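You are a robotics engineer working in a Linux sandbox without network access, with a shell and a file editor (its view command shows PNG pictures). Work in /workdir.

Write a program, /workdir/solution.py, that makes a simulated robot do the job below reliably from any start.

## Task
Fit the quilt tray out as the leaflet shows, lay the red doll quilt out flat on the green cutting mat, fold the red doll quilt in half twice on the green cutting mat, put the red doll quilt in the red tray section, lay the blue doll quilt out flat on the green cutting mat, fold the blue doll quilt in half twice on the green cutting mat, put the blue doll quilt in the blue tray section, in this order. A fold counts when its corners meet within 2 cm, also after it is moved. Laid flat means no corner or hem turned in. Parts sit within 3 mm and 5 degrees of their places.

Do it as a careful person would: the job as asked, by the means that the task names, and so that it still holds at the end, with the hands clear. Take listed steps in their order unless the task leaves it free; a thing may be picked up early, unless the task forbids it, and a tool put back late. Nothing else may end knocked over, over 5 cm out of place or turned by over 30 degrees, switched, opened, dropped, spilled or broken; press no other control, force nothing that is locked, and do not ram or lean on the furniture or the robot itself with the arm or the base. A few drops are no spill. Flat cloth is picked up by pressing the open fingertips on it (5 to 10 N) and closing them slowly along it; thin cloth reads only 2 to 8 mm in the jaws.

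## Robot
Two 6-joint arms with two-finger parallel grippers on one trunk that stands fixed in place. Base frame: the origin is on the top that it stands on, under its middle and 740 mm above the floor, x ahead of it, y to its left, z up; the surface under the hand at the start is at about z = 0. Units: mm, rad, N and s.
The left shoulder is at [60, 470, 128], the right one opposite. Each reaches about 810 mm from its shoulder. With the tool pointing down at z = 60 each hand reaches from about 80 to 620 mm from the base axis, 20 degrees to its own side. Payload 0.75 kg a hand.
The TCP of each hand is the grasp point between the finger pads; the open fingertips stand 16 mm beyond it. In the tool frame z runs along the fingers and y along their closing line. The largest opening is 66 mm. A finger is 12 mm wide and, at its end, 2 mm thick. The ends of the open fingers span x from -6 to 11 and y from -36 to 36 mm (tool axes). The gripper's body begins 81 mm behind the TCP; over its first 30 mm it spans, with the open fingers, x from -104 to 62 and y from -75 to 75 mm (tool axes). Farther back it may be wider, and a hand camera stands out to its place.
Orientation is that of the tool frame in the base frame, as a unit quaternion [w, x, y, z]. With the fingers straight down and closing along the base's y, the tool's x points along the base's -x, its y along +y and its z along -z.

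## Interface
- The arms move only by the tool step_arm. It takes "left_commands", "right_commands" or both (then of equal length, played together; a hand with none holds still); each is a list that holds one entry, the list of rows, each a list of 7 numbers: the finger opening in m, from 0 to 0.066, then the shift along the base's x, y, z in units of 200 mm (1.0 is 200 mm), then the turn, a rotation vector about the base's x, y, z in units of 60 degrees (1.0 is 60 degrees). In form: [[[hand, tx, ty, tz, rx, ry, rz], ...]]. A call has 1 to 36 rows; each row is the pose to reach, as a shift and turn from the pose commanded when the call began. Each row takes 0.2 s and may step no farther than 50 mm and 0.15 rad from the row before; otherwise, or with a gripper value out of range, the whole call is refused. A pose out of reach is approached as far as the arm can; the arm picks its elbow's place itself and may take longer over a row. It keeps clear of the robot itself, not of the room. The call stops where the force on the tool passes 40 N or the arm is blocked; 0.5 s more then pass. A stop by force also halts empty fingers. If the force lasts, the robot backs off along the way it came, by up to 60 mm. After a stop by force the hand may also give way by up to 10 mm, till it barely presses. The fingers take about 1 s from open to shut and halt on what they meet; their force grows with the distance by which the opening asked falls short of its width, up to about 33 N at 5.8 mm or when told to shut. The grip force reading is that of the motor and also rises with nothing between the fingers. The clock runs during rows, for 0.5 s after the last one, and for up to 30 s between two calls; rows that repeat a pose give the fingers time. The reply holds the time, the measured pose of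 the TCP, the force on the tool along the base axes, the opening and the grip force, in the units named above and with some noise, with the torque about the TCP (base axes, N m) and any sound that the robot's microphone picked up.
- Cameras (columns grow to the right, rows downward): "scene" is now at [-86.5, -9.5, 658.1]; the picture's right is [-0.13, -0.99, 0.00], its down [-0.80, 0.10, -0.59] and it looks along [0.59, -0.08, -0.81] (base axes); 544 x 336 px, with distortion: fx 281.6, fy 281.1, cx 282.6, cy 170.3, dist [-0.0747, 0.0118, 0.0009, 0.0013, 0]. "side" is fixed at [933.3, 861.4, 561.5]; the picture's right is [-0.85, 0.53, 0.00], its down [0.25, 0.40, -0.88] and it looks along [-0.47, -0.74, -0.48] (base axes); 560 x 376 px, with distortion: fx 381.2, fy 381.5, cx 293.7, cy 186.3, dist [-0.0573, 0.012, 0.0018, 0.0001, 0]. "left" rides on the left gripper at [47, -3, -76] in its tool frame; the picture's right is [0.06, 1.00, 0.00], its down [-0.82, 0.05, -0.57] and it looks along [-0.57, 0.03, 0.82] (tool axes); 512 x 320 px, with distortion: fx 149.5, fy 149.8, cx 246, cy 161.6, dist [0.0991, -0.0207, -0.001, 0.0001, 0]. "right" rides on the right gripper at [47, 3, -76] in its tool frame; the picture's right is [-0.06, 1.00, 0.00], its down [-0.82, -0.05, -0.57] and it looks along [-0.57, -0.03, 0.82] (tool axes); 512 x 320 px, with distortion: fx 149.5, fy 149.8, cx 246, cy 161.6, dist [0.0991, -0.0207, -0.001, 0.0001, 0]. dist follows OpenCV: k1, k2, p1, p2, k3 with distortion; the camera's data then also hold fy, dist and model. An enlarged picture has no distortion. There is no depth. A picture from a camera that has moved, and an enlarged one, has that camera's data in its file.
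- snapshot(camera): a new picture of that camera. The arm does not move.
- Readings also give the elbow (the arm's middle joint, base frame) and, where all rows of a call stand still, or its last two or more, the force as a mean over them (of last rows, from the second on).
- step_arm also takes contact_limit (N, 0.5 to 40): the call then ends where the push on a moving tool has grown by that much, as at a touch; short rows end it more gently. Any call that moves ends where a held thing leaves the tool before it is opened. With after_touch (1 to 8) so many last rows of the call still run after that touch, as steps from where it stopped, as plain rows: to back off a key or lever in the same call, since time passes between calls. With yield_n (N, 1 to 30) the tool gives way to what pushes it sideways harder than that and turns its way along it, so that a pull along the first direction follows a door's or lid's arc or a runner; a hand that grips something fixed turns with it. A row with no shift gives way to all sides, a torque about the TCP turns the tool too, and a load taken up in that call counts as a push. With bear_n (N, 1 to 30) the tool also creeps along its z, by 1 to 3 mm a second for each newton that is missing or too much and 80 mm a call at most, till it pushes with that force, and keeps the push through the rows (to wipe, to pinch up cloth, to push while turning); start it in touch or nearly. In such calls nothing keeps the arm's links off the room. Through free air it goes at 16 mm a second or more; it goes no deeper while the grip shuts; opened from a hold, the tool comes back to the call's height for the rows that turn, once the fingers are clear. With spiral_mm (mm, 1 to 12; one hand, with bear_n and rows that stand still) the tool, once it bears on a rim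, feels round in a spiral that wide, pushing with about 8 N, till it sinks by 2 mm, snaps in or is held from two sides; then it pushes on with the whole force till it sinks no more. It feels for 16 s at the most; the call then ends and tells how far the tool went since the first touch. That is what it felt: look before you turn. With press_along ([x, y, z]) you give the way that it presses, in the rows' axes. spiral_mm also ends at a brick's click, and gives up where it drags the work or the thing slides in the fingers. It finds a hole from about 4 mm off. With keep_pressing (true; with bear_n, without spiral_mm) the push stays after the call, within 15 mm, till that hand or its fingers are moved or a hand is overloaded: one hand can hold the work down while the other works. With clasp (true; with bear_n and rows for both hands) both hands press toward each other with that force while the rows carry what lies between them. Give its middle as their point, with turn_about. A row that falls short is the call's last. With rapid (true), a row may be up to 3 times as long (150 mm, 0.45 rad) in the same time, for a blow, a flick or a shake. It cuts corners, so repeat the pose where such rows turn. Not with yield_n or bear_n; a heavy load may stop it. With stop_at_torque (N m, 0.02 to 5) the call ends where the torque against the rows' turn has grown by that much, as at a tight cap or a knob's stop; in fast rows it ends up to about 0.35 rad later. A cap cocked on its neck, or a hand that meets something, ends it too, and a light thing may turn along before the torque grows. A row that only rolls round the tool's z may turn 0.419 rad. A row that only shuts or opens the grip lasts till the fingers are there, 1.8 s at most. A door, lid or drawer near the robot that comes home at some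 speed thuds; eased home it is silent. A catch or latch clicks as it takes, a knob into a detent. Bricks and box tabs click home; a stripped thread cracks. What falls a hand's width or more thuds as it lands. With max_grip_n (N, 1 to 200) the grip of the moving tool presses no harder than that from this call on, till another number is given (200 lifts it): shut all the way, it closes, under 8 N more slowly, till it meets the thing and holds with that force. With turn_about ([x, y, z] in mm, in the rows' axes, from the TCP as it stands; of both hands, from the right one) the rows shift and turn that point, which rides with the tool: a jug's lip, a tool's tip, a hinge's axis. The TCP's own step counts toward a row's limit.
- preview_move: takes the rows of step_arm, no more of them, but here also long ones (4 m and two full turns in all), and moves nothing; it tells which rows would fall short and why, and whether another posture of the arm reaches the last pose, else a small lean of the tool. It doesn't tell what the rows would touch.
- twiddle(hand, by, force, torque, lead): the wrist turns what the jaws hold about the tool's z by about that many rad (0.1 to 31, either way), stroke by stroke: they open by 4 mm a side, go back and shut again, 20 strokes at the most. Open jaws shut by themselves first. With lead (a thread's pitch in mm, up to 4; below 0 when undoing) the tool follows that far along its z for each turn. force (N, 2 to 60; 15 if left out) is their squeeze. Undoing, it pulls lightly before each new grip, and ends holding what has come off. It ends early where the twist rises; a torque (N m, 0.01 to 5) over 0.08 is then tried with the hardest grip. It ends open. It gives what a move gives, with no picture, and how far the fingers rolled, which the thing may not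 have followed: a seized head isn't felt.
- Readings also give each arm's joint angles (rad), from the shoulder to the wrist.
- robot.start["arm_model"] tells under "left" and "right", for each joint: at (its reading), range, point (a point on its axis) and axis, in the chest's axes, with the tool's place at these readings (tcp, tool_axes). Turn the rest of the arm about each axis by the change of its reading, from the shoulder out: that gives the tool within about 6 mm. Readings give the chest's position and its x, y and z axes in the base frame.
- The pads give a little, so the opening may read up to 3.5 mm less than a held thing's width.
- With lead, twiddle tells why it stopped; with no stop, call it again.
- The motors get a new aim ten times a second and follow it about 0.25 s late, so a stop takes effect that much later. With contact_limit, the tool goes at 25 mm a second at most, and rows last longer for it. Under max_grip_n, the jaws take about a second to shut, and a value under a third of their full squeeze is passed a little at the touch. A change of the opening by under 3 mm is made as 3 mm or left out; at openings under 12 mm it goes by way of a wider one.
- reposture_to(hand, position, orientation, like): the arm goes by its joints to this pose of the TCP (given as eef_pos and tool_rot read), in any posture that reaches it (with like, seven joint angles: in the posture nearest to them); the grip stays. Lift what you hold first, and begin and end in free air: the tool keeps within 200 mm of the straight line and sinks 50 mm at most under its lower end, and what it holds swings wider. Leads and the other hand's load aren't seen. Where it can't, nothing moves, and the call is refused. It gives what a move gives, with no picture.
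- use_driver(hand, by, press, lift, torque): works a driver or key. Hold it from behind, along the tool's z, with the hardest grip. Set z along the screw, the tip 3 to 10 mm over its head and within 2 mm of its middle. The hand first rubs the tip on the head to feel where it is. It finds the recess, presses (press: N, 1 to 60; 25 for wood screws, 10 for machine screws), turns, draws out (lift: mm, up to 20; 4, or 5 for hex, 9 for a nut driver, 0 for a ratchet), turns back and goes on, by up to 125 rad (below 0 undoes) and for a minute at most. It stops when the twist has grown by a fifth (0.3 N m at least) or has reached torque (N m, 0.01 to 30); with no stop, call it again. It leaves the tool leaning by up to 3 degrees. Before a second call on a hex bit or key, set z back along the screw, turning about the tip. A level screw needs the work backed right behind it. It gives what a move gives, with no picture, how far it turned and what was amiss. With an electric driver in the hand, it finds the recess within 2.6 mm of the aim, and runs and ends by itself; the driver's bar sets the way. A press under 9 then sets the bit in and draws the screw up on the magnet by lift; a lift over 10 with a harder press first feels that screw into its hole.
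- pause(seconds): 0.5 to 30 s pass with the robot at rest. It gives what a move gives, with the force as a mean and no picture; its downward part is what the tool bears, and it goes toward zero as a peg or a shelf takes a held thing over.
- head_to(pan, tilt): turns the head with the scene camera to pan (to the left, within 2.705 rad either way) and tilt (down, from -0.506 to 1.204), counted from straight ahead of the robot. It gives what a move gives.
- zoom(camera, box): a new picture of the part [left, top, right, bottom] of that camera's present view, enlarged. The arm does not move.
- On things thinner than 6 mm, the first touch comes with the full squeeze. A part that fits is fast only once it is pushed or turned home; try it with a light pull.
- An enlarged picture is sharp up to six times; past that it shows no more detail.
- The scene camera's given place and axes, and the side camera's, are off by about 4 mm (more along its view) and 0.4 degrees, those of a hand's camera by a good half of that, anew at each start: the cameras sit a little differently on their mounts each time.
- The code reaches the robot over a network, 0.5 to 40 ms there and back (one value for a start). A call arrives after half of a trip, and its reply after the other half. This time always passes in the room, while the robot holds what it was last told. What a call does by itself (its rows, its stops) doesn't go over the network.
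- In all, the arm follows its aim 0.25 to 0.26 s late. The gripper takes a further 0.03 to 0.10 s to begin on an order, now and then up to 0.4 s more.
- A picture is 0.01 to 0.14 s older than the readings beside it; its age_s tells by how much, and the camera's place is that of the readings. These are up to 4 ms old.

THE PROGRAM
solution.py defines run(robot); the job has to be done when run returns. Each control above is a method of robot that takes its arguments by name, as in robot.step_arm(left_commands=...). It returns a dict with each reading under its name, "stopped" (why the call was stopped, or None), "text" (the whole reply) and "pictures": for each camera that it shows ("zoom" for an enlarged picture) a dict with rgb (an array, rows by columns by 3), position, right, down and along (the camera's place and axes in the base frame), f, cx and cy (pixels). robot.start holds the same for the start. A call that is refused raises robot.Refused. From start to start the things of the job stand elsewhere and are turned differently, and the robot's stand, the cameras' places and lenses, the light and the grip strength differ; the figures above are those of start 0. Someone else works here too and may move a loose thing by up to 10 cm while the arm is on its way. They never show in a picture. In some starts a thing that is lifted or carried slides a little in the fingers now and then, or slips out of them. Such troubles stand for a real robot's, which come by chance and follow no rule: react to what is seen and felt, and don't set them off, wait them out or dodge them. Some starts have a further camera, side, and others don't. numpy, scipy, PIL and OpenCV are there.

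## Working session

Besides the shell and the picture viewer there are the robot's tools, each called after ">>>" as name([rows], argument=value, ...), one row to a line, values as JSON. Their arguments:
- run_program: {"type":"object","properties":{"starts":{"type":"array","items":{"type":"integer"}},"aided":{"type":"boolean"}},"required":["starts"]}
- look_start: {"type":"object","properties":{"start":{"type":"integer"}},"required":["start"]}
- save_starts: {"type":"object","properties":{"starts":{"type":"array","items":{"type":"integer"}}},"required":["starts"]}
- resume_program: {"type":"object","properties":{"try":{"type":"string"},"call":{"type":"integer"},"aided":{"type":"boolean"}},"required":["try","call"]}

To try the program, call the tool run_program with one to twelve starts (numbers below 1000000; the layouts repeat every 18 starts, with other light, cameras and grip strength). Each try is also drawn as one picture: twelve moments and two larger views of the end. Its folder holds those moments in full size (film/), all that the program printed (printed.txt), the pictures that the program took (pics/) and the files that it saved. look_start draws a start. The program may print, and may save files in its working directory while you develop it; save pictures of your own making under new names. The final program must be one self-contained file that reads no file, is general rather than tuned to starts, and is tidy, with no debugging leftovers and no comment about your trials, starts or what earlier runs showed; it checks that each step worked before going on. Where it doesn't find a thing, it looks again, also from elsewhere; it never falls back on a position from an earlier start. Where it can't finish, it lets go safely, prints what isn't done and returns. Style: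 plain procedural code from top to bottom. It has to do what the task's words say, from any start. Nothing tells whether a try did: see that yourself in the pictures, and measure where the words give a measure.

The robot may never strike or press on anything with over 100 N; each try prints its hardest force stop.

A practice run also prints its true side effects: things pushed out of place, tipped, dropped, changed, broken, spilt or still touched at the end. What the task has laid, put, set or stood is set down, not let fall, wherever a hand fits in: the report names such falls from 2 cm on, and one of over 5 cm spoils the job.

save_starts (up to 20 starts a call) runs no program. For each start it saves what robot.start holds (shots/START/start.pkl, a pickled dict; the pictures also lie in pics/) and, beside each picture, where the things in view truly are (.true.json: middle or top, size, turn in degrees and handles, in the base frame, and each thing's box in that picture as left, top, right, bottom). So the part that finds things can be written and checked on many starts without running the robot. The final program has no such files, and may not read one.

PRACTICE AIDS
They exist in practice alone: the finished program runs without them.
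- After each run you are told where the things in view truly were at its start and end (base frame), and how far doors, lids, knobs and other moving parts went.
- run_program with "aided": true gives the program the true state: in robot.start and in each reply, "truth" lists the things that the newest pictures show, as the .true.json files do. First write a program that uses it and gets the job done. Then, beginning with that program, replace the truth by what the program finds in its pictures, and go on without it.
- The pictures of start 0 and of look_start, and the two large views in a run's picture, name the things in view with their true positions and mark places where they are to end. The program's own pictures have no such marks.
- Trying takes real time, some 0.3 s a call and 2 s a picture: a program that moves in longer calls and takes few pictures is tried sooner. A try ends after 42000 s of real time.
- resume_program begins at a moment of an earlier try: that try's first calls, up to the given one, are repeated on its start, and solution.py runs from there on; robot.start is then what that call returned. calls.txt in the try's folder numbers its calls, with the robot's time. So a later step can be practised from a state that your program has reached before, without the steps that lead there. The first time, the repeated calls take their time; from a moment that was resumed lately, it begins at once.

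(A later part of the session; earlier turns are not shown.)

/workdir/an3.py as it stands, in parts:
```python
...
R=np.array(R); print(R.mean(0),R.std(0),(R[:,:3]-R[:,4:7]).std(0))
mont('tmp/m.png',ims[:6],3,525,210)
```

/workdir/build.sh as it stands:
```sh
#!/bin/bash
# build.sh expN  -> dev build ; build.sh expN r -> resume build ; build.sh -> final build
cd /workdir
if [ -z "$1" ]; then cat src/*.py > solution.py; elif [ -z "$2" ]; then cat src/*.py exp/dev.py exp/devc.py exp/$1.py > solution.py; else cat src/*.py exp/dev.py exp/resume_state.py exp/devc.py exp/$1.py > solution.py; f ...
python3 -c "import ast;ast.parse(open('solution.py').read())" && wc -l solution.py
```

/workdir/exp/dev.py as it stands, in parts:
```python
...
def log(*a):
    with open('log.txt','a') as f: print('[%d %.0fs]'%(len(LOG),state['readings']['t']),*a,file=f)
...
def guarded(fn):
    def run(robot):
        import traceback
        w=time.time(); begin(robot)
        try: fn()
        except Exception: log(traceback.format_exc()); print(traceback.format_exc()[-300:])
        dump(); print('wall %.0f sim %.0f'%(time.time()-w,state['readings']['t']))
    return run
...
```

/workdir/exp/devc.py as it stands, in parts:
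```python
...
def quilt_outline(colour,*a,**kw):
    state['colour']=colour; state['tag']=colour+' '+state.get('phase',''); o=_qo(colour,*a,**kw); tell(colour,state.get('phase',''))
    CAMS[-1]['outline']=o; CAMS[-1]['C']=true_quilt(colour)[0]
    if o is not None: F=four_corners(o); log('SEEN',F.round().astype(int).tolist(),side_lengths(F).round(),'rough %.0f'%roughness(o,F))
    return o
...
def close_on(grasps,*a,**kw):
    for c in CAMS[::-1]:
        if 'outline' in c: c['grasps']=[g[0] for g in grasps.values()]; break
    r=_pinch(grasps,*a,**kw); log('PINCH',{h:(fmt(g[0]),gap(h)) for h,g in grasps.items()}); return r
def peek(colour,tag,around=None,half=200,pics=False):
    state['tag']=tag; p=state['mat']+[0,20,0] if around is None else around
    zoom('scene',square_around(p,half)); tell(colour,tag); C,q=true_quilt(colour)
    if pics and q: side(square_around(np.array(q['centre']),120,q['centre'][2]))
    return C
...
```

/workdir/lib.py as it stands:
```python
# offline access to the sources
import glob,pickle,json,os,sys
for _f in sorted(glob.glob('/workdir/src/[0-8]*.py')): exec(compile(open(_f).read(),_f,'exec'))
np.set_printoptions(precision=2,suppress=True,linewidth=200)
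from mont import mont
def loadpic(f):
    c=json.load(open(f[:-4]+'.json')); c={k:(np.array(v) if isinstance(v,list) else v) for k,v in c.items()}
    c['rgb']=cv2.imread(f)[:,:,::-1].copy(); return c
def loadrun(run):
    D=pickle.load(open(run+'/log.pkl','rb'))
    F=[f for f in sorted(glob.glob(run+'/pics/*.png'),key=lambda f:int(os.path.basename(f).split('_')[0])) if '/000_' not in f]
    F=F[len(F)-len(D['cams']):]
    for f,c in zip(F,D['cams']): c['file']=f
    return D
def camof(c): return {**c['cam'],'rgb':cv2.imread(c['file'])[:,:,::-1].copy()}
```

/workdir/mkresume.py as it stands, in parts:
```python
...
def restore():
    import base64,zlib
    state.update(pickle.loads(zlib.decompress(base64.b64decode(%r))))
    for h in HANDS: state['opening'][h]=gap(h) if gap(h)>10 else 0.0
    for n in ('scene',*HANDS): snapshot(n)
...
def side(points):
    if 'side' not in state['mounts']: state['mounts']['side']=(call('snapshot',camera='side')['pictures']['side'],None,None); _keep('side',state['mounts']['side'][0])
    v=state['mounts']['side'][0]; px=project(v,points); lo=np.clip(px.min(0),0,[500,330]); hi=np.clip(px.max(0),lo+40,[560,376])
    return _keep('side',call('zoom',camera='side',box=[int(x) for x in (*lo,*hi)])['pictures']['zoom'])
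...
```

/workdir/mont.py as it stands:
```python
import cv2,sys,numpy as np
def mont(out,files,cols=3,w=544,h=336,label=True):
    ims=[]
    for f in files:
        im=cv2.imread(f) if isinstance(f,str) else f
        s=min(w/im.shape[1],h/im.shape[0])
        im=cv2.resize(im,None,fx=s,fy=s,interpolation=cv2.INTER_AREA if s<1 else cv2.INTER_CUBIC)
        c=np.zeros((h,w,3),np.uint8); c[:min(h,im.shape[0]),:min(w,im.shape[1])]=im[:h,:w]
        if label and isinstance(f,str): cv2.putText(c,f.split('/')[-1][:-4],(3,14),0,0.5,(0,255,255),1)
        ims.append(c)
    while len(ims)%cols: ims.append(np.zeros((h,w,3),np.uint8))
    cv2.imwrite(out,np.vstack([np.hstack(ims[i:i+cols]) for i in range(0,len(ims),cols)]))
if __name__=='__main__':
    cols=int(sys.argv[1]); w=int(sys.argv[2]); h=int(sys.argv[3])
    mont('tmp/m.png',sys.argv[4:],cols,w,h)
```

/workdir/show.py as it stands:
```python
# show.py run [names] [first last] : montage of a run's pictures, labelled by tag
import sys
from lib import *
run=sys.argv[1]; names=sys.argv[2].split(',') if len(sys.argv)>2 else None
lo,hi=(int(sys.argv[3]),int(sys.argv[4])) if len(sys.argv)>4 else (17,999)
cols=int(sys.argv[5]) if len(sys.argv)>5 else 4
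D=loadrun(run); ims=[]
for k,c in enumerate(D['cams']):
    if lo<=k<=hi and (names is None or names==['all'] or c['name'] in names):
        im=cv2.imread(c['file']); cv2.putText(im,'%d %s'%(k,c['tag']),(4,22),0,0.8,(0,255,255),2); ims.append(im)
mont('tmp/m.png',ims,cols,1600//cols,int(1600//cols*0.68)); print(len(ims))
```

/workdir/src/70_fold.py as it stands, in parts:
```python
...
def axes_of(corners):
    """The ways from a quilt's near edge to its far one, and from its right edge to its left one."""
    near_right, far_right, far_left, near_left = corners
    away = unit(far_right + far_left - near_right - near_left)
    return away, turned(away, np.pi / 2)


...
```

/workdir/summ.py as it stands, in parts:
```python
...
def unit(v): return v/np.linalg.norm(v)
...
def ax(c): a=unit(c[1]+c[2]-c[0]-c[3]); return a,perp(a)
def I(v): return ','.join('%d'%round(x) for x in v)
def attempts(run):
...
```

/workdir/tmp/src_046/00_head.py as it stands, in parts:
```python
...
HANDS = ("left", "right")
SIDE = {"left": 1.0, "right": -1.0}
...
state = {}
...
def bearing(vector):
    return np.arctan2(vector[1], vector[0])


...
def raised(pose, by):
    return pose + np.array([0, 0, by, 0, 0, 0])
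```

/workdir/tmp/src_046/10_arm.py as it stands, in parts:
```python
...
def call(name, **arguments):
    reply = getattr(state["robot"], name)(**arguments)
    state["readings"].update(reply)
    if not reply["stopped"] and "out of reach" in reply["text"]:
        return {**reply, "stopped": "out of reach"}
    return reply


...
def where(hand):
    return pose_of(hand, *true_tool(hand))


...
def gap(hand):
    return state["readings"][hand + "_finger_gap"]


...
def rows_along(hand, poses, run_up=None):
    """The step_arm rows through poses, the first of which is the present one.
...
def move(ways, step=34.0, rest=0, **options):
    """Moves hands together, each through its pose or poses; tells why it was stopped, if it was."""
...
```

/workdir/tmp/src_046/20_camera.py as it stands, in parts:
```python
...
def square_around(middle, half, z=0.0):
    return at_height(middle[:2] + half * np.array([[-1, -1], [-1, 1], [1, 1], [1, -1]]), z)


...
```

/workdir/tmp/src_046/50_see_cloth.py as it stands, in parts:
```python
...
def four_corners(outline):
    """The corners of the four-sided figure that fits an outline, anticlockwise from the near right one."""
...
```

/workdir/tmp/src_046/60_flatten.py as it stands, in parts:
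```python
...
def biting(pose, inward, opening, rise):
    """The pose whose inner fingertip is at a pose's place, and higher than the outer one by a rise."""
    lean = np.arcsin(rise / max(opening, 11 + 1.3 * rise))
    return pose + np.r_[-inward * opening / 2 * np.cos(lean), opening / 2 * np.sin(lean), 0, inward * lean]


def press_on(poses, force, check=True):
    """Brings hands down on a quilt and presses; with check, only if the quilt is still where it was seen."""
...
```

```bash
cd /workdir; cat > an4.py <<'E'
from summ import *
print('start col b p | per hand(R,L): seen-true near(x,in) far(x,in) | gap | shut: tip->corner (x,in,z) | B moved shut, end, final | end: gap tip->T corner | final T-tip | tip-Bflat')
for run in sys.argv[1:]:
    D,A=attempts(run)
    for a in A:
        S=a['st']; f=a['flat']; aw,lw=ax(f[:,:2]); p=a['par'][0]
        if 'f1end' not in S: continue
        for h,n,fa,inw in (('right',0,1,lw),('left',3,2,-lw)):
            L=lambda d:I([d[:2]@aw,d[:2]@inw]); L3=lambda d:I([d[:2]@aw,d[:2]@inw,d[2]])
            t0=S['f1shut']['tools'][h][0]; t1=S['f1end']['tools'][h][0]
            s='%s%s b%d p%d %s see n(%s) f(%s) g%.1f tip(%s) c(%s) B(%s)'%(run[-2:],a['colour'][0],p['bite'],p['press'],h[0],L(a['seenflat'][n]-f[n,:2]),L(a['seenflat'][fa]-f[fa,:2]),S['f1shut']['gap'][h],L(t0-f[fa]),L3(S['f1shut']['C'][fa]-t0),L(S['f1shut']['C'][n]-f[n]))
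            if 'fold_like_page' in S:
                F=S['fold_like_page']['C']; s+=' | g%.1f tip(%s) c(%s) B(%s) | T-tip(%s) B(%s)'%(S['f1end']['gap'][h],L(t1-f[n]),L3(S['f1end']['C'][fa]-t1),L(S['f1end']['C'][n]-f[n]),L(F[fa]-t1),L(F[n]-f[n]))
            else: s+=' | g%.1f z%d'%(S['f1end']['gap'][h],t1[2])
            print(s)
E
python3 an4.py runs/049*
```

```text
start col b p | per hand(R,L): seen-true near(x,in) far(x,in) | gap | shut: tip->corner (x,in,z) | B moved shut, end, final | end: gap tip->T corner | final T-tip | tip-Bflat
34r b21 p7 r see n(-1,-3) f(5,0) g8.2 tip(-14,18) c(16,-6,5) B(4,-1) | g0.0 tip(248,19) c(26,-15,-10) B(3,-1) | T-tip(25,-20) B(3,0)
34r b21 p7 l see n(-2,-3) f(5,-2) g7.6 tip(-12,16) c(15,-5,3) B(5,-2) | g2.6 tip(252,16) c(15,3,6) B(4,-2) | T-tip(22,-11) B(4,-2)
34r b21 p7 r see n(1,-5) f(4,-1) g6.2 tip(-14,16) c(19,-5,1) B(7,6) | g2.0 tip(22,14) c(-18,-5,8) B(20,4) | T-tip(-38,4) B(16,6)
34r b21 p7 l see n(-2,-3) f(4,-2) g3.4 tip(-13,15) c(19,4,-2) B(18,-7) | g2.8 tip(16,12) c(5,21,12) B(8,-7) | T-tip(-29,-27) B(9,-10)
34r b21 p7 r see n(1,-3) f(4,-3) g7.0 tip(-15,15) c(20,-5,-1) B(6,-1) | g0.0 tip(251,15) c(28,-13,-10) B(5,-1) | T-tip(28,-17) B(5,-1)
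34r b21 p7 l see n(-1,-1) f(4,1) g7.0 tip(-13,19) c(20,-5,-2) B(6,-2) | g2.6 tip(248,19) c(16,-7,1) B(6,-2) | T-tip(25,-15) B(6,-2)
34r b21 p7 r see n(-2,-3) f(2,-1) g6.2 tip(-17,18) c(22,-5,-2) B(4,-2) | g2.6 tip(18,15) c(-16,9,10) B(1,1) | T-tip(-14,-12) B(0,-3)
34r b21 p7 l see n(-1,0) f(6,-4) g7.7 tip(-13,17) c(18,-4,-2) B(4,-1) | g1.8 tip(19,17) c(-17,-4,7) B(-1,2) | T-tip(-26,-9) B(-2,1)
34b b28 p7 r see n(1,-3) f(2,0) g2.9 tip(-17,26) c(14,0,11) B(15,-1) | g2.5 tip(19,21) c(-18,-8,6) B(12,0) | T-tip(-30,-11) B(11,1)
34b b28 p7 l see n(-3,-1) f(3,-2) g3.2 tip(-16,25) c(12,-1,-2) B(10,0) | g2.6 tip(15,23) c(-13,-2,0) B(7,1) | T-tip(-22,-21) B(6,-4)
35r b21 p4 r see n(2,-3) f(3,1) g3.5 tip(-17,19) c(18,4,-3) B(12,-5) | g3.5 tip(21,13) c(4,17,15) B(10,-5) | T-tip(-33,-17) B(9,-6)
35r b21 p4 l see n(1,-2) f(8,-4) g5.6 tip(-13,17) c(13,-2,14) B(5,3) | g2.2 tip(19,13) c(-16,-7,12) B(14,4) | T-tip(-28,-6) B(12,5)
35b b28 p4 r see n(1,-1) f(2,1) g4.8 tip(-20,27) c(17,-11,-3) B(4,0) | g4.5 tip(21,20) c(-17,12,1) B(2,1) | T-tip(-28,-24) B(1,-1)
35b b28 p4 l see n(2,-4) f(3,-2) g3.6 tip(-19,25) c(20,-4,10) B(9,-3) | g3.1 tip(21,17) c(-23,-3,5) B(7,-1) | T-tip(-25,-9) B(6,-2)
36r b21 p7 r see n(0,-3) f(2,1) g2.6 tip(-17,20) c(20,-5,2) B(6,-1) | g0.0 z15
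36r b21 p7 l see n(0,-5) f(5,0) g7.4 tip(-11,17) c(18,-5,0) B(5,-1) | g0.0 z16
36r b21 p7 r see n(-3,-1) f(3,0) g4.7 tip(-14,19) c(19,-7,0) B(3,1) | g0.0 z19
36r b21 p7 l see n(-3,-5) f(5,2) g7.0 tip(-13,21) c(20,-5,-1) B(6,-1) | g2.5 z18
36r b21 p7 r see n(-3,-3) f(5,3) g3.6 tip(-16,24) c(15,-5,-1) B(8,-1) | g2.5 tip(15,14) c(-17,2,12) B(4,1) | T-tip(-29,-7) B(4,-1)
36r b21 p7 l see n(-3,-3) f(5,0) g3.2 tip(-14,19) c(20,3,-1) B(2,0) | g3.1 tip(18,13) c(-20,-5,-5) B(-5,5) | T-tip(-24,-8) B(-6,3)
36b b28 p7 r see n(3,3) f(0,-3) g3.8 tip(-19,26) c(15,-9,0) B(9,-2) | g3.6 tip(20,26) c(-14,11,3) B(2,5) | T-tip(-32,-15) B(2,3)
36b b28 p7 l see n(7,-5) f(5,-1) g5.3 tip(-12,26) c(14,-3,0) B(6,-2) | g5.3 tip(19,22) c(-16,0,5) B(3,0) | T-tip(-19,-22) B(4,-6)
37r b28 p7 r see n(-1,1) f(2,-1) g2.9 tip(-17,27) c(15,-1,15) B(6,1) | g2.2 tip(17,24) c(-14,-6,10) B(5,3) | T-tip(-15,-20) B(5,-1)
37r b28 p7 l see n(1,-5) f(4,1) g3.6 tip(-14,26) c(11,0,8) B(14,-4) | g3.2 tip(18,17) c(-10,-6,9) B(12,-3) | T-tip(-21,-12) B(11,-2)
37b b21 p4 r see n(2,-3) f(3,-1) g7.9 tip(-14,16) c(19,-6,0) B(8,-2) | g2.2 z10
37b b21 p4 l see n(1,-2) f(2,-1) g5.0 tip(-16,15) c(19,-3,2) B(3,-1) | g0.0 z14
37b b21 p4 r see n(-1,0) f(3,-1) g2.9 tip(-16,18) c(19,-2,-4) B(2,0) | g1.1 z14
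37b b21 p4 l see n(-2,-2) f(4,-1) g3.6 tip(-16,17) c(18,-7,4) B(4,0) | g0.0 z15
37b b21 p4 r see n(-2,-1) f(3,-2) g2.5 tip(-16,16) c(20,-4,-3) B(-1,0) | g2.5 z15
37b b21 p4 l see n(-4,-2) f(5,-1) g1.4 tip(-15,17) c(17,-6,-1) B(2,-1) | g0.0 z13
37b b21 p4 r see n(-2,-1) f(1,-3) g2.5 tip(-20,17) c(21,-9,8) B(-1,1) | g2.2 tip(17,15) c(-21,-7,9) B(-4,2) | T-tip(-24,-16) B(-5,1)
37b b21 p4 l see n(-4,-1) f(3,-1) g2.5 tip(-15,19) c(18,-3,3) B(3,-1) | g1.8 tip(15,15) c(-20,-5,4) B(1,4) | T-tip(-24,-10) B(-3,0)
38r b21 p4 r see n(1,-1) f(2,2) g3.9 tip(-18,20) c(19,3,-3) B(12,-4) | g4.3 tip(22,15) c(0,14,15) B(10,-4) | T-tip(-36,-15) B(9,-5)
38r b21 p4 l see n(2,-2) f(5,0) g3.1 tip(-16,20) c(17,-2,9) B(9,3) | g3.1 tip(20,13) c(-17,-5,8) B(9,4) | T-tip(-26,-8) B(9,4)
38b b28 p4 r see n(1,3) f(2,1) g3.5 tip(-19,28) c(14,-2,15) B(10,-5) | g2.3 tip(19,25) c(-23,-4,5) B(8,-5) | T-tip(-29,-10) B(7,-6)
38b b28 p4 l see n(0,-5) f(1,-1) g3.1 tip(-20,26) c(22,4,-2) B(7,-3) | g3.1 tip(19,17) c(-17,9,5) B(-1,0) | T-tip(-12,-15) B(-1,-1)
39r b28 p7 r see n(-1,1) f(5,-1) g4.8 tip(-14,27) c(10,-2,18) B(7,-1) | g2.4 z23
39r b28 p7 l see n(0,-4) f(3,-2) g7.2 tip(-14,21) c(17,-7,-2) B(6,-1) | g0.0 z19
39r b28 p7 r see n(-4,-2) f(7,2) g3.0 tip(-12,29) c(12,-1,15) B(1,0) | g2.4 tip(16,20) c(-16,-8,11) B(1,1) | T-tip(-22,-17) B(0,-4)
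39r b28 p7 l see n(-3,-3) f(3,-7) g2.8 tip(-16,19) c(17,-1,10) B(1,0) | g2.4 tip(16,19) c(-16,-6,11) B(-3,2) | T-tip(-17,-15) B(-5,3)
39b b21 p4 r see n(5,-5) f(6,-2) g5.2 tip(-14,18) c(17,-3,-3) B(3,-2) | g0.0 tip(274,15) c(22,-12,-11) B(3,-2) | T-tip(22,-12) B(3,-2)
39b b21 p4 l see n(1,1) f(1,0) g3.8 tip(-19,19) c(20,-6,-1) B(1,-2) | g0.0 tip(262,18) c(29,-15,-12) B(1,-2) | T-tip(29,-15) B(1,-2)
39b b21 p4 r see n(1,-6) f(1,-1) g4.4 tip(-20,18) c(21,-4,1) B(4,-3) | g0.0 z16
39b b21 p4 l see n(-1,-3) f(3,1) g5.0 tip(-18,20) c(17,-7,-3) B(0,0) | g0.0 z16
39b b21 p4 r see n(-1,-4) f(2,1) g4.8 tip(-18,21) c(19,-7,3) B(1,0) | g1.8 z17
39b b21 p4 l see n(-2,-3) f(4,0) g6.4 tip(-17,19) c(17,-7,-3) B(0,0) | g0.0 z17
39b b21 p4 r see n(0,-5) f(4,2) g2.8 tip(-17,22) c(14,0,16) B(7,-1) | g1.8 tip(19,11) c(-18,-7,11) B(5,0) | T-tip(-29,-11) B(4,2)
39b b21 p4 l see n(-3,-3) f(5,0) g3.2 tip(-14,21) c(18,4,0) B(3,0) | g3.0 tip(17,14) c(-20,-5,0) B(3,2) | T-tip(-22,-12) B(0,-2)
40r b28 p4 r see n(-1,-5) f(5,0) g4.0 tip(-12,29) c(11,-2,10) B(11,-6) | g3.8 tip(13,24) c(-13,-3,6) B(8,-3) | T-tip(-18,-30) B(6,-4)
40r b28 p4 l see n(1,0) f(4,1) g3.1 tip(-16,25) c(14,-2,-3) B(9,-1) | g2.9 tip(20,21) c(-11,-2,1) B(8,0) | T-tip(-21,-16) B(7,-3)
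40b b21 p7 r see n(1,-1) f(2,3) g4.7 tip(-14,22) c(19,-5,-1) B(1,-1) | g0.0 z7
40b b21 p7 l see n(2,-7) f(3,-3) g2.3 tip(-19,18) c(20,-3,0) B(6,-5) | g0.0 z14
40b b21 p7 r see n(-1,-1) f(6,3) g2.3 tip(-13,23) c(18,-3,12) B(0,1) | g2.2 tip(19,15) c(-19,-8,7) B(0,1) | T-tip(-24,-10) B(-1,0)
40b b21 p7 l see n(0,-7) f(5,-1) g3.8 tip(-18,18) c(18,1,12) B(7,-3) | g3.2 tip(23,8) c(-18,-8,10) B(7,-2) | T-tip(-28,-11) B(4,-2)
41r b28 p4 r see n(2,-1) f(4,0) g3.1 tip(-16,27) c(19,-2,9) B(10,-2) | g3.1 tip(21,22) c(-21,-5,5) B(6,-2) | T-tip(-21,-12) B(6,-3)
41r b28 p4 l see n(0,-4) f(5,-2) g4.3 tip(-15,23) c(15,-2,10) B(6,0) | g2.3 tip(18,17) c(-17,-4,6) B(4,1) | T-tip(-16,-13) B(4,0)
41b b21 p7 r see n(4,-5) f(1,1) g3.5 tip(-17,19) c(19,-4,0) B(5,1) | g0.0 z15
41b b21 p7 l see n(-2,-3) f(1,0) g3.9 tip(-18,18) c(19,2,-4) B(12,-7) | g3.5 z19
41b b21 p7 r see n(-1,-3) f(4,0) g2.7 tip(-16,21) c(13,-1,10) B(7,-1) | g2.7 tip(17,15) c(-16,-4,6) B(9,1) | T-tip(-27,-4) B(9,-1)
41b b21 p7 l see n(-6,0) f(2,-3) g3.1 tip(-17,16) c(20,-5,-2) B(0,0) | g2.7 tip(15,16) c(-19,1,-1) B(-12,2) | T-tip(-28,-19) B(-14,0)
42r b21 p4 r see n(3,-2) f(3,0) g6.8 tip(-16,19) c(20,-5,2) B(5,-2) | g1.6 tip(23,15) c(-17,-4,-3) B(-2,0) | T-tip(-28,-5) B(-4,2)
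42r b21 p4 l see n(1,-3) f(7,-2) g2.5 tip(-12,19) c(16,2,9) B(5,-2) | g2.4 tip(21,12) c(-11,-5,9) B(7,0) | T-tip(-15,-16) B(6,-4)
42b b28 p4 r see n(2,-3) f(3,2) g1.9 tip(-18,27) c(17,-9,-3) B(10,-1) | g0.0 z15
42b b28 p4 l see n(-2,1) f(1,-1) g5.8 tip(-19,26) c(14,-6,6) B(7,0) | g3.8 z14
42b b28 p4 r see n(1,-2) f(5,0) g2.5 tip(-16,26) c(21,-2,3) B(6,-1) | g2.4 tip(22,21) c(-17,-1,-1) B(6,-2) | T-tip(-20,-10) B(4,-2)
42b b28 p4 l see n(-6,0) f(7,3) g4.0 tip(-13,31) c(12,1,3) B(-2,2) | g3.6 tip(12,22) c(-12,5,3) B(-8,4) | T-tip(-15,-27) B(-9,3)
42b b28 p4 r see n(2,-3) f(4,1) g2.4 tip(-17,27) c(17,-2,14) B(6,-1) | g2.2 tip(20,20) c(-18,-9,11) B(2,0) | T-tip(-20,-18) B(-1,-1)
42b b28 p4 l see n(-3,-1) f(1,-5) g2.5 tip(-19,24) c(15,-1,14) B(4,0) | g2.2 tip(17,23) c(-15,-7,7) B(3,0) | T-tip(-16,-17) B(2,-1)
44r b28 p7 r see n(0,-1) f(4,-1) g2.6 tip(-15,25) c(14,-1,11) B(14,-2) | g2.6 tip(19,20) c(-10,-6,11) B(14,-3) | T-tip(-27,-12) B(13,-6)
44r b28 p7 l see n(2,-9) f(4,1) g3.4 tip(-17,28) c(14,1,20) B(7,2) | g2.6 tip(21,15) c(-11,-12,19) B(7,4) | T-tip(-29,-19) B(4,6)
44r b28 p7 r see n(3,-1) f(2,1) g5.6 tip(-18,28) c(19,-5,0) B(3,-1) | g3.2 tip(22,23) c(-20,1,1) B(3,0) | T-tip(-27,-21) B(4,-4)
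44r b28 p7 l see n(-1,-5) f(4,-3) g3.8 tip(-18,24) c(16,-6,5) B(7,-4) | g3.7 tip(20,18) c(-16,3,6) B(8,-3) | T-tip(-29,-18) B(5,-1)
44b b21 p4 r see n(-1,-4) f(2,2) g4.0 tip(-18,22) c(19,-2,-2) B(3,-2) | g0.0 z15
44b b21 p4 l see n(5,-4) f(1,-2) g4.5 tip(-19,18) c(20,-5,1) B(5,-3) | g0.0 z14
44b b21 p4 r see n(-2,-2) f(4,-2) g2.6 tip(-15,18) c(17,-4,-2) B(2,0) | g1.9 tip(17,13) c(-15,0,-6) B(3,3) | T-tip(-19,-4) B(1,2)
44b b21 p4 l see n(0,-4) f(4,2) g3.5 tip(-16,21) c(16,1,13) B(5,-1) | g3.4 tip(17,12) c(-18,-6,13) B(0,0) | T-tip(-26,-14) B(0,0)
```

```bash
cd /workdir; cat > stages.py <<'E'
# stages.py cols stage,stage run:index ... : montage of stage pictures of attempts (index as in summ.py's k)
import sys
from lib import *
import summ
cols=int(sys.argv[1]); names=sys.argv[2].split(','); ims=[]
for arg in sys.argv[3:]:
    run,k=arg.split(':'); run=glob.glob('runs/'+run.replace('_','_start'))[0]; _,A=summ.attempts(run); D=loadrun(run)
    a=[a for a in A if a['k']==int(k)][0]
    for n in names:
        if n in a['st']: im=cv2.imread(D['cams'][a['st'][n]['k']]['file'])
        else: im=np.zeros((100,100,3),'uint8')
        cv2.putText(im,'%s %s'%(arg,n),(4,22),0,0.7,(0,255,255),2); ims.append(im)
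mont('tmp/m.png',ims,cols,1600//cols,int(1600//cols*0.66))
E
sed -i '1a import glob' stages.py; python3 stages.py 3 f1shut,f1end,fold_like_page 049_34:176 049_44:107 049_38:138 049_35:94
```

```text
(no output)
```

View /workdir/tmp/m.png

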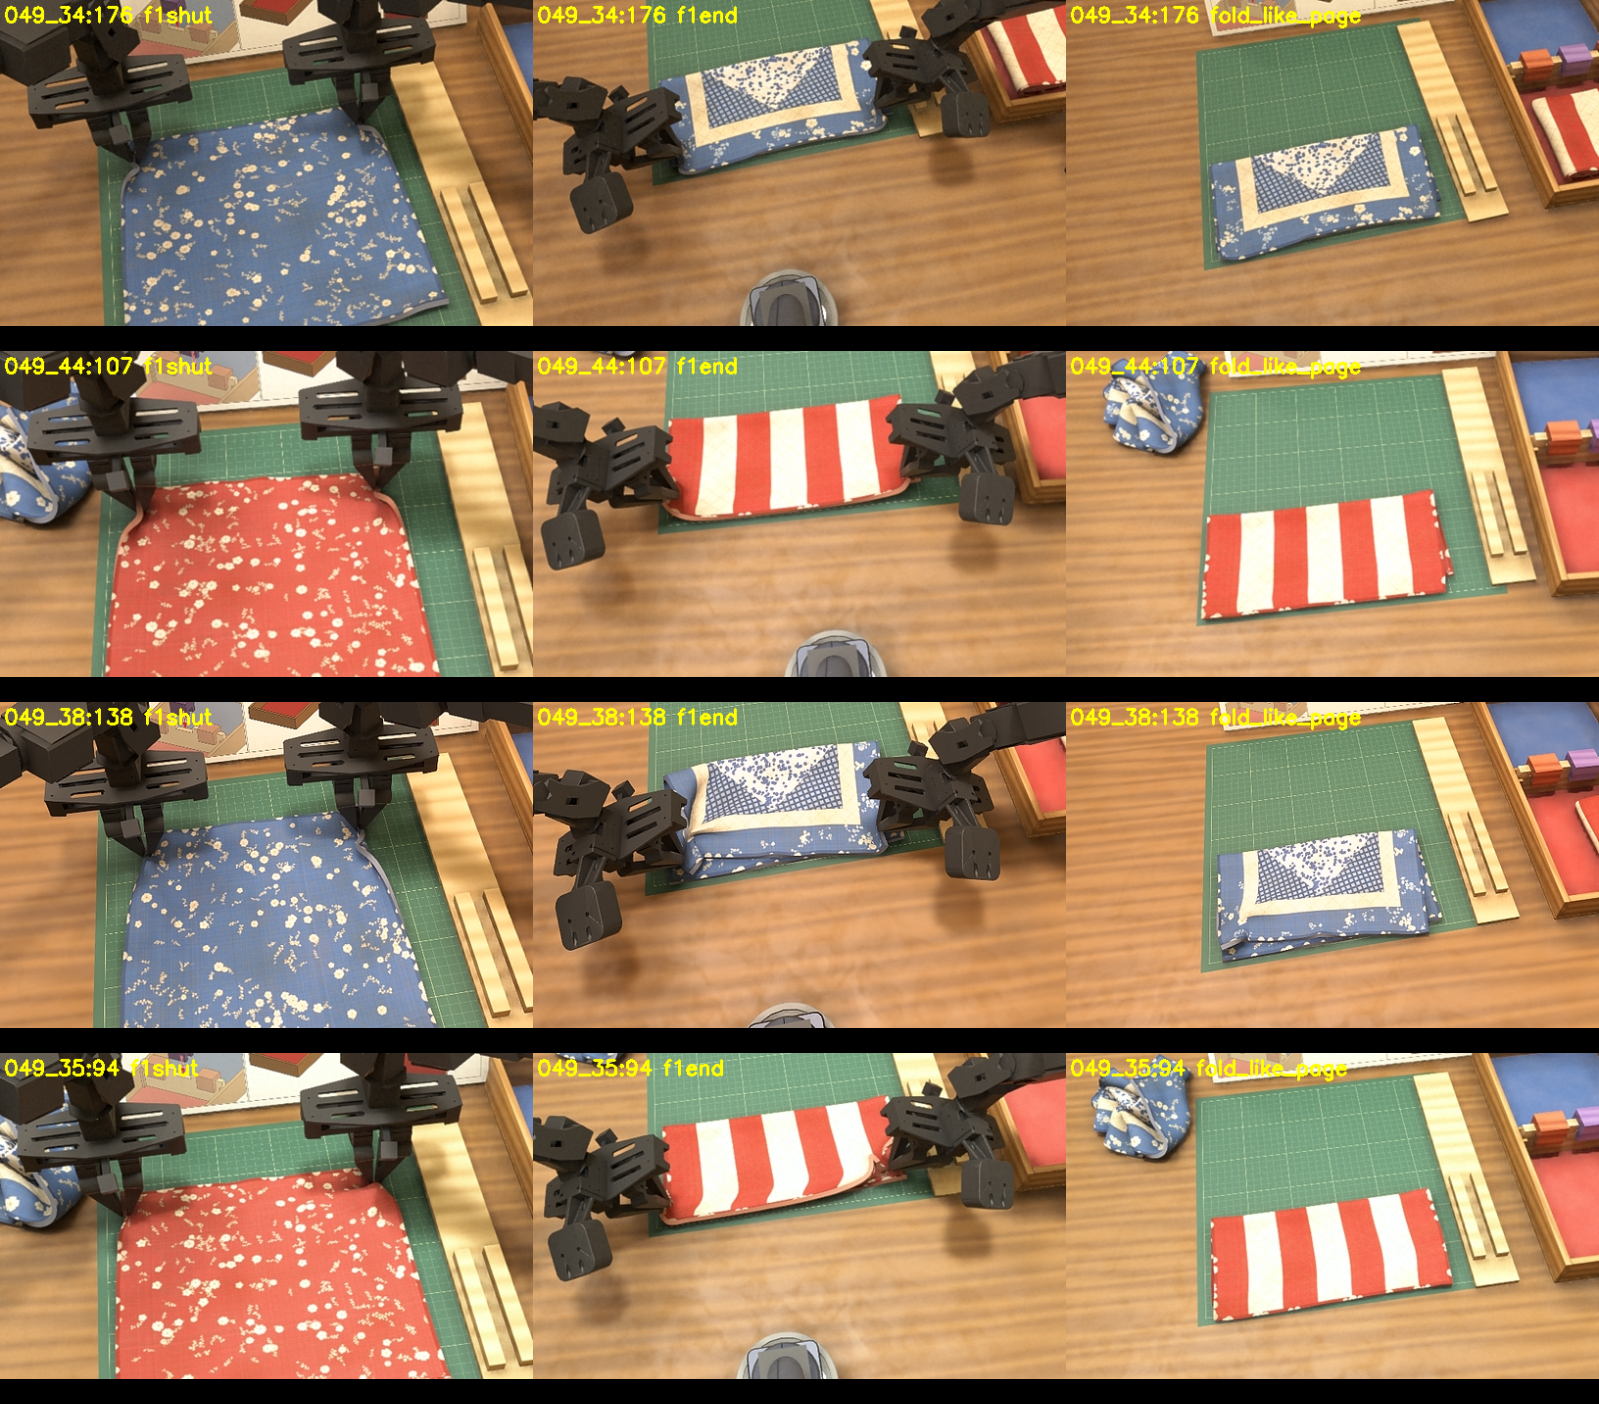

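```bash
cd /workdir
cat > exp/i3.py <<'E'
def trial(kind,bite,press,rise=0.):
    C=peek('red','before',None,220); c=state['c']; o=[int(np.argmin(np.linalg.norm(C[:,:2]-c[j],axis=1))) for j in range(4)]; c=state['c']=C[o,:2]
    away,leftward=axes_of(c); far=dict(zip(HANDS,c[[2,1]])); grasps={}; opening=min(66.,bite+12)
    for h in HANDS:
        side_in=-SIDE[h]*leftward
        if kind=='hem': inward=-away; tip=far[h]+bite*inward+22*side_in; yaw=bearing(side_in)
        if kind=='side': inward=side_in; tip=far[h]+bite*inward-24*away; yaw=bearing(away)
        if kind=='diag': inward=unit(side_in-away); tip=far[h]+bite*inward; yaw=bearing(unit(side_in+away)); opening=min(66.,bite-8)
        grasps[h]=np.r_[tip,0,yaw,0,0],inward
    state['opening'].update({h:opening for h in HANDS}); starts={h:biting(*g,opening,rise) for h,g in grasps.items()}
    press_on(starts,press,check=False); state['landed']={h:where(h)-starts[h] for h in HANDS}
    close_on(grasps,opening,rise)
    D=peek('red','%s %d shut'%(kind,bite),None,220); side(square_around(np.r_[far['left'],0],70,10))
    L=lambda d:[round(float(x)) for x in (d[:2]@away,d[:2]@leftward)]
    s='RESULT %s b%d p%d'%(kind,bite,press)+' gaps %s'%[gap(h) for h in HANDS]+' tipmoved %s'%[L(where(h)-grasps[h][0]-state['landed'][h]) for h in HANDS]+' shut(nl,nr,fl,fr) %s'%[L((D-C)[o[j]]) for j in (3,0,2,1)]
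    now={h:where(h) for h in HANDS}
    move({h:[raised(now[h],40),raised(now[h],8)] for h in HANDS},step=12); s+=' held %s'%[gap(h) for h in HANDS]
    ws=np.linspace(0,opening,8); commands={}
    for h in HANDS:
        rows=rows_along(h,[where(h)-np.r_[grasps[h][1]*w/2,0,0,0,0] for w in ws]); commands[h+'_commands']=[[[w/1000,*r[1:]] for w,r in zip(ws[1:],rows)]]; state['opening'][h]=opening
    call('step_arm',**commands); move({h:raised(where(h),70) for h in HANDS},step=15)
    E=peek('red','after',None,220); log(s+' back %s'%[L((E-C)[o[j]]) for j in (3,0,2,1)])
def main():
    restore(); state['colour']='red'
    state['c']=four_corners(quilt_outline('red'))
    for t in (('hem',48,5),('hem',40,5),('diag',62,5),('side',48,5),('hem',53,5),('diag',50,5),('hem',48,5),('diag',72,5)): trial(*t)
run=guarded(main)
E
./build.sh i3 r
```

```text
1871 solution.py
```

>>> resume_program(try="031_start2", call=82, aided=true)

```text
start 2: the program ran to its end; ended at 260 s after 93 calls; force stops 0; side effects: none; picture: runs/050_start2/film.png
truly, at the start (base frame, mm): oak quilt tray middle [382.0, -418.0, 25.0], turned -91.0 degrees; tray divider middle [291.0, -233.0, 36.0], turned 0.0 degrees; cedar block middle [421.0, -234.0, 24.0], turned 0.0 degrees; lavender block middle [481.0, -234.0, 24.0], turned 0.0 degrees; cedar block middle [541.0, -234.0, 24.0], turned 0.0 degrees; red doll quilt middle [298.0, 218.0, 20.0], its own corners [[296.0, 214.0, 3.0], [377.0, 276.0, 10.0], [418.0, 149.0, 22.0], [221.0, 128.0, 3.0]], 35% lying open; green cutting mat top [380.0, -50.0, 0.0], turned -90.0 degrees; red tray section top [278.0, -416.0, 6.0], turned -91.0 degrees; blue doll quilt middle [548.0, 211.0, 22.0], its own corners [[460.0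, 215.0, 3.0], [576.0, 277.0, 3.0], [668.0, 195.0, 9.0], [546.0, 214.0, 74.0]], 28% lying open; blue tray section top [486.0, -420.0, 6.0], turned -91.0 degrees; fittings holder middle [376.0, -233.0, 10.0], turned -90.0 degrees
truly, at the end (base frame, mm): oak quilt tray middle [382.0, -418.0, 25.0], turned -91.0 degrees; tray divider middle [291.0, -233.0, 36.0], turned 0.0 degrees; cedar block middle [421.0, -234.0, 24.0], turned 0.0 degrees; lavender block middle [481.0, -234.0, 24.0], turned 0.0 degrees; cedar block middle [541.0, -234.0, 24.0], turned 0.0 degrees; red doll quilt middle [347.0, -23.0, 5.0], its own corners [[199.0, 109.0, 3.0], [232.0, -187.0, 7.0], [445.0, -158.0, 3.0], [423.0, 119.0, 3.0]], 89% lying open; green cutting mat top [380.0, -50.0, 0.0], turned -90.0 degrees; red tray section top [278.0, -416.0, 6.0], turned -91.0 degrees; blue doll quilt middle [548.0, 211.0, 22.0], its own corners [[460.0, 215.0, 3.0], [576.0, 277.0, 3.0], [668.0, 195.0, 9.0], [546.0, 214.0, 74.0]], 28% lying open; blue tray section top [486.0, -420.0, 6.0], turned -91.0 degrees; fittings holder middle [376.0, -233.0, 10.0], turned -90.0 degrees; quilt tray leaflet middle [690.0, -100.0, 133.0], turned -90.0 degrees
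wall 653 sim 260
```

```bash
cd /workdir; R=$(ls -d runs/050*); grep "RESULT\|Trace\|Error" $R/log.txt | cut -c1-260; python3 show.py $R side 7 99 4
```

```text
[16 163s] RESULT hem b48 p5 gaps [4.9, 8.7] tipmoved [[4, 1], [3, -1]] shut(nl,nr,fl,fr) [[5, 1], [7, -3], [-40, -2], [-41, 3]] held [4.6, 8.7] back [[5, 1], [7, -3], [-2, -1], [-1, 5]]
[27 175s] RESULT hem b40 p5 gaps [5.3, 4.2] tipmoved [[4, 1], [3, 1]] shut(nl,nr,fl,fr) [[1, 0], [3, 0], [-33, -1], [-36, 3]] held [5.3, 4.2] back [[1, 0], [3, 0], [0, 0], [3, 2]]
[38 189s] RESULT diag b62 p5 gaps [6.1, 6.1] tipmoved [[2, 0], [6, -6]] shut(nl,nr,fl,fr) [[2, -1], [3, 0], [-30, -34], [-33, 33]] held [5.7, 5.7] back [[2, -1], [3, 0], [3, 1], [1, 1]]
[49 203s] RESULT side b48 p5 gaps [6.8, 8.0] tipmoved [[2, 2], [4, -3]] shut(nl,nr,fl,fr) [[6, 0], [6, -1], [1, -38], [-4, 30]] held [6.8, 7.6] back [[5, 0], [5, -1], [4, 1], [3, -1]]
[60 218s] RESULT hem b53 p5 gaps [6.1, 4.2] tipmoved [[5, 2], [4, -1]] shut(nl,nr,fl,fr) [[1, 1], [1, 0], [-46, 0], [-48, -1]] held [6.1, 4.2] back [[1, 1], [1, 0], [-18, 1], [-27, -4]]
[71 232s] RESULT diag b50 p5 gaps [6.8, 3.8] tipmoved [[4, 1], [4, -4]] shut(nl,nr,fl,fr) [[2, -2], [1, 0], [-17, -41], [-23, 21]] held [6.5, 3.8] back [[2, -2], [1, 0], [5, -14], [21, 5]]
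[82 246s] RESULT hem b48 p5 gaps [5.7, 6.5] tipmoved [[6, 1], [6, 0]] shut(nl,nr,fl,fr) [[2, 1], [3, 0], [-30, 4], [-37, -4]] held [5.7, 6.5] back [[0, 1], [3, 0], [-11, 9], [-31, -5]]
[93 260s] RESULT diag b72 p5 gaps [8.7, 6.1] tipmoved [[5, 1], [3, -2]] shut(nl,nr,fl,fr) [[4, -6], [8, -6], [-43, -37], [-40, 42]] held [8.4, 6.1] back [[3, -5], [8, -5], [-12, -6], [-3, 4]]
8
```

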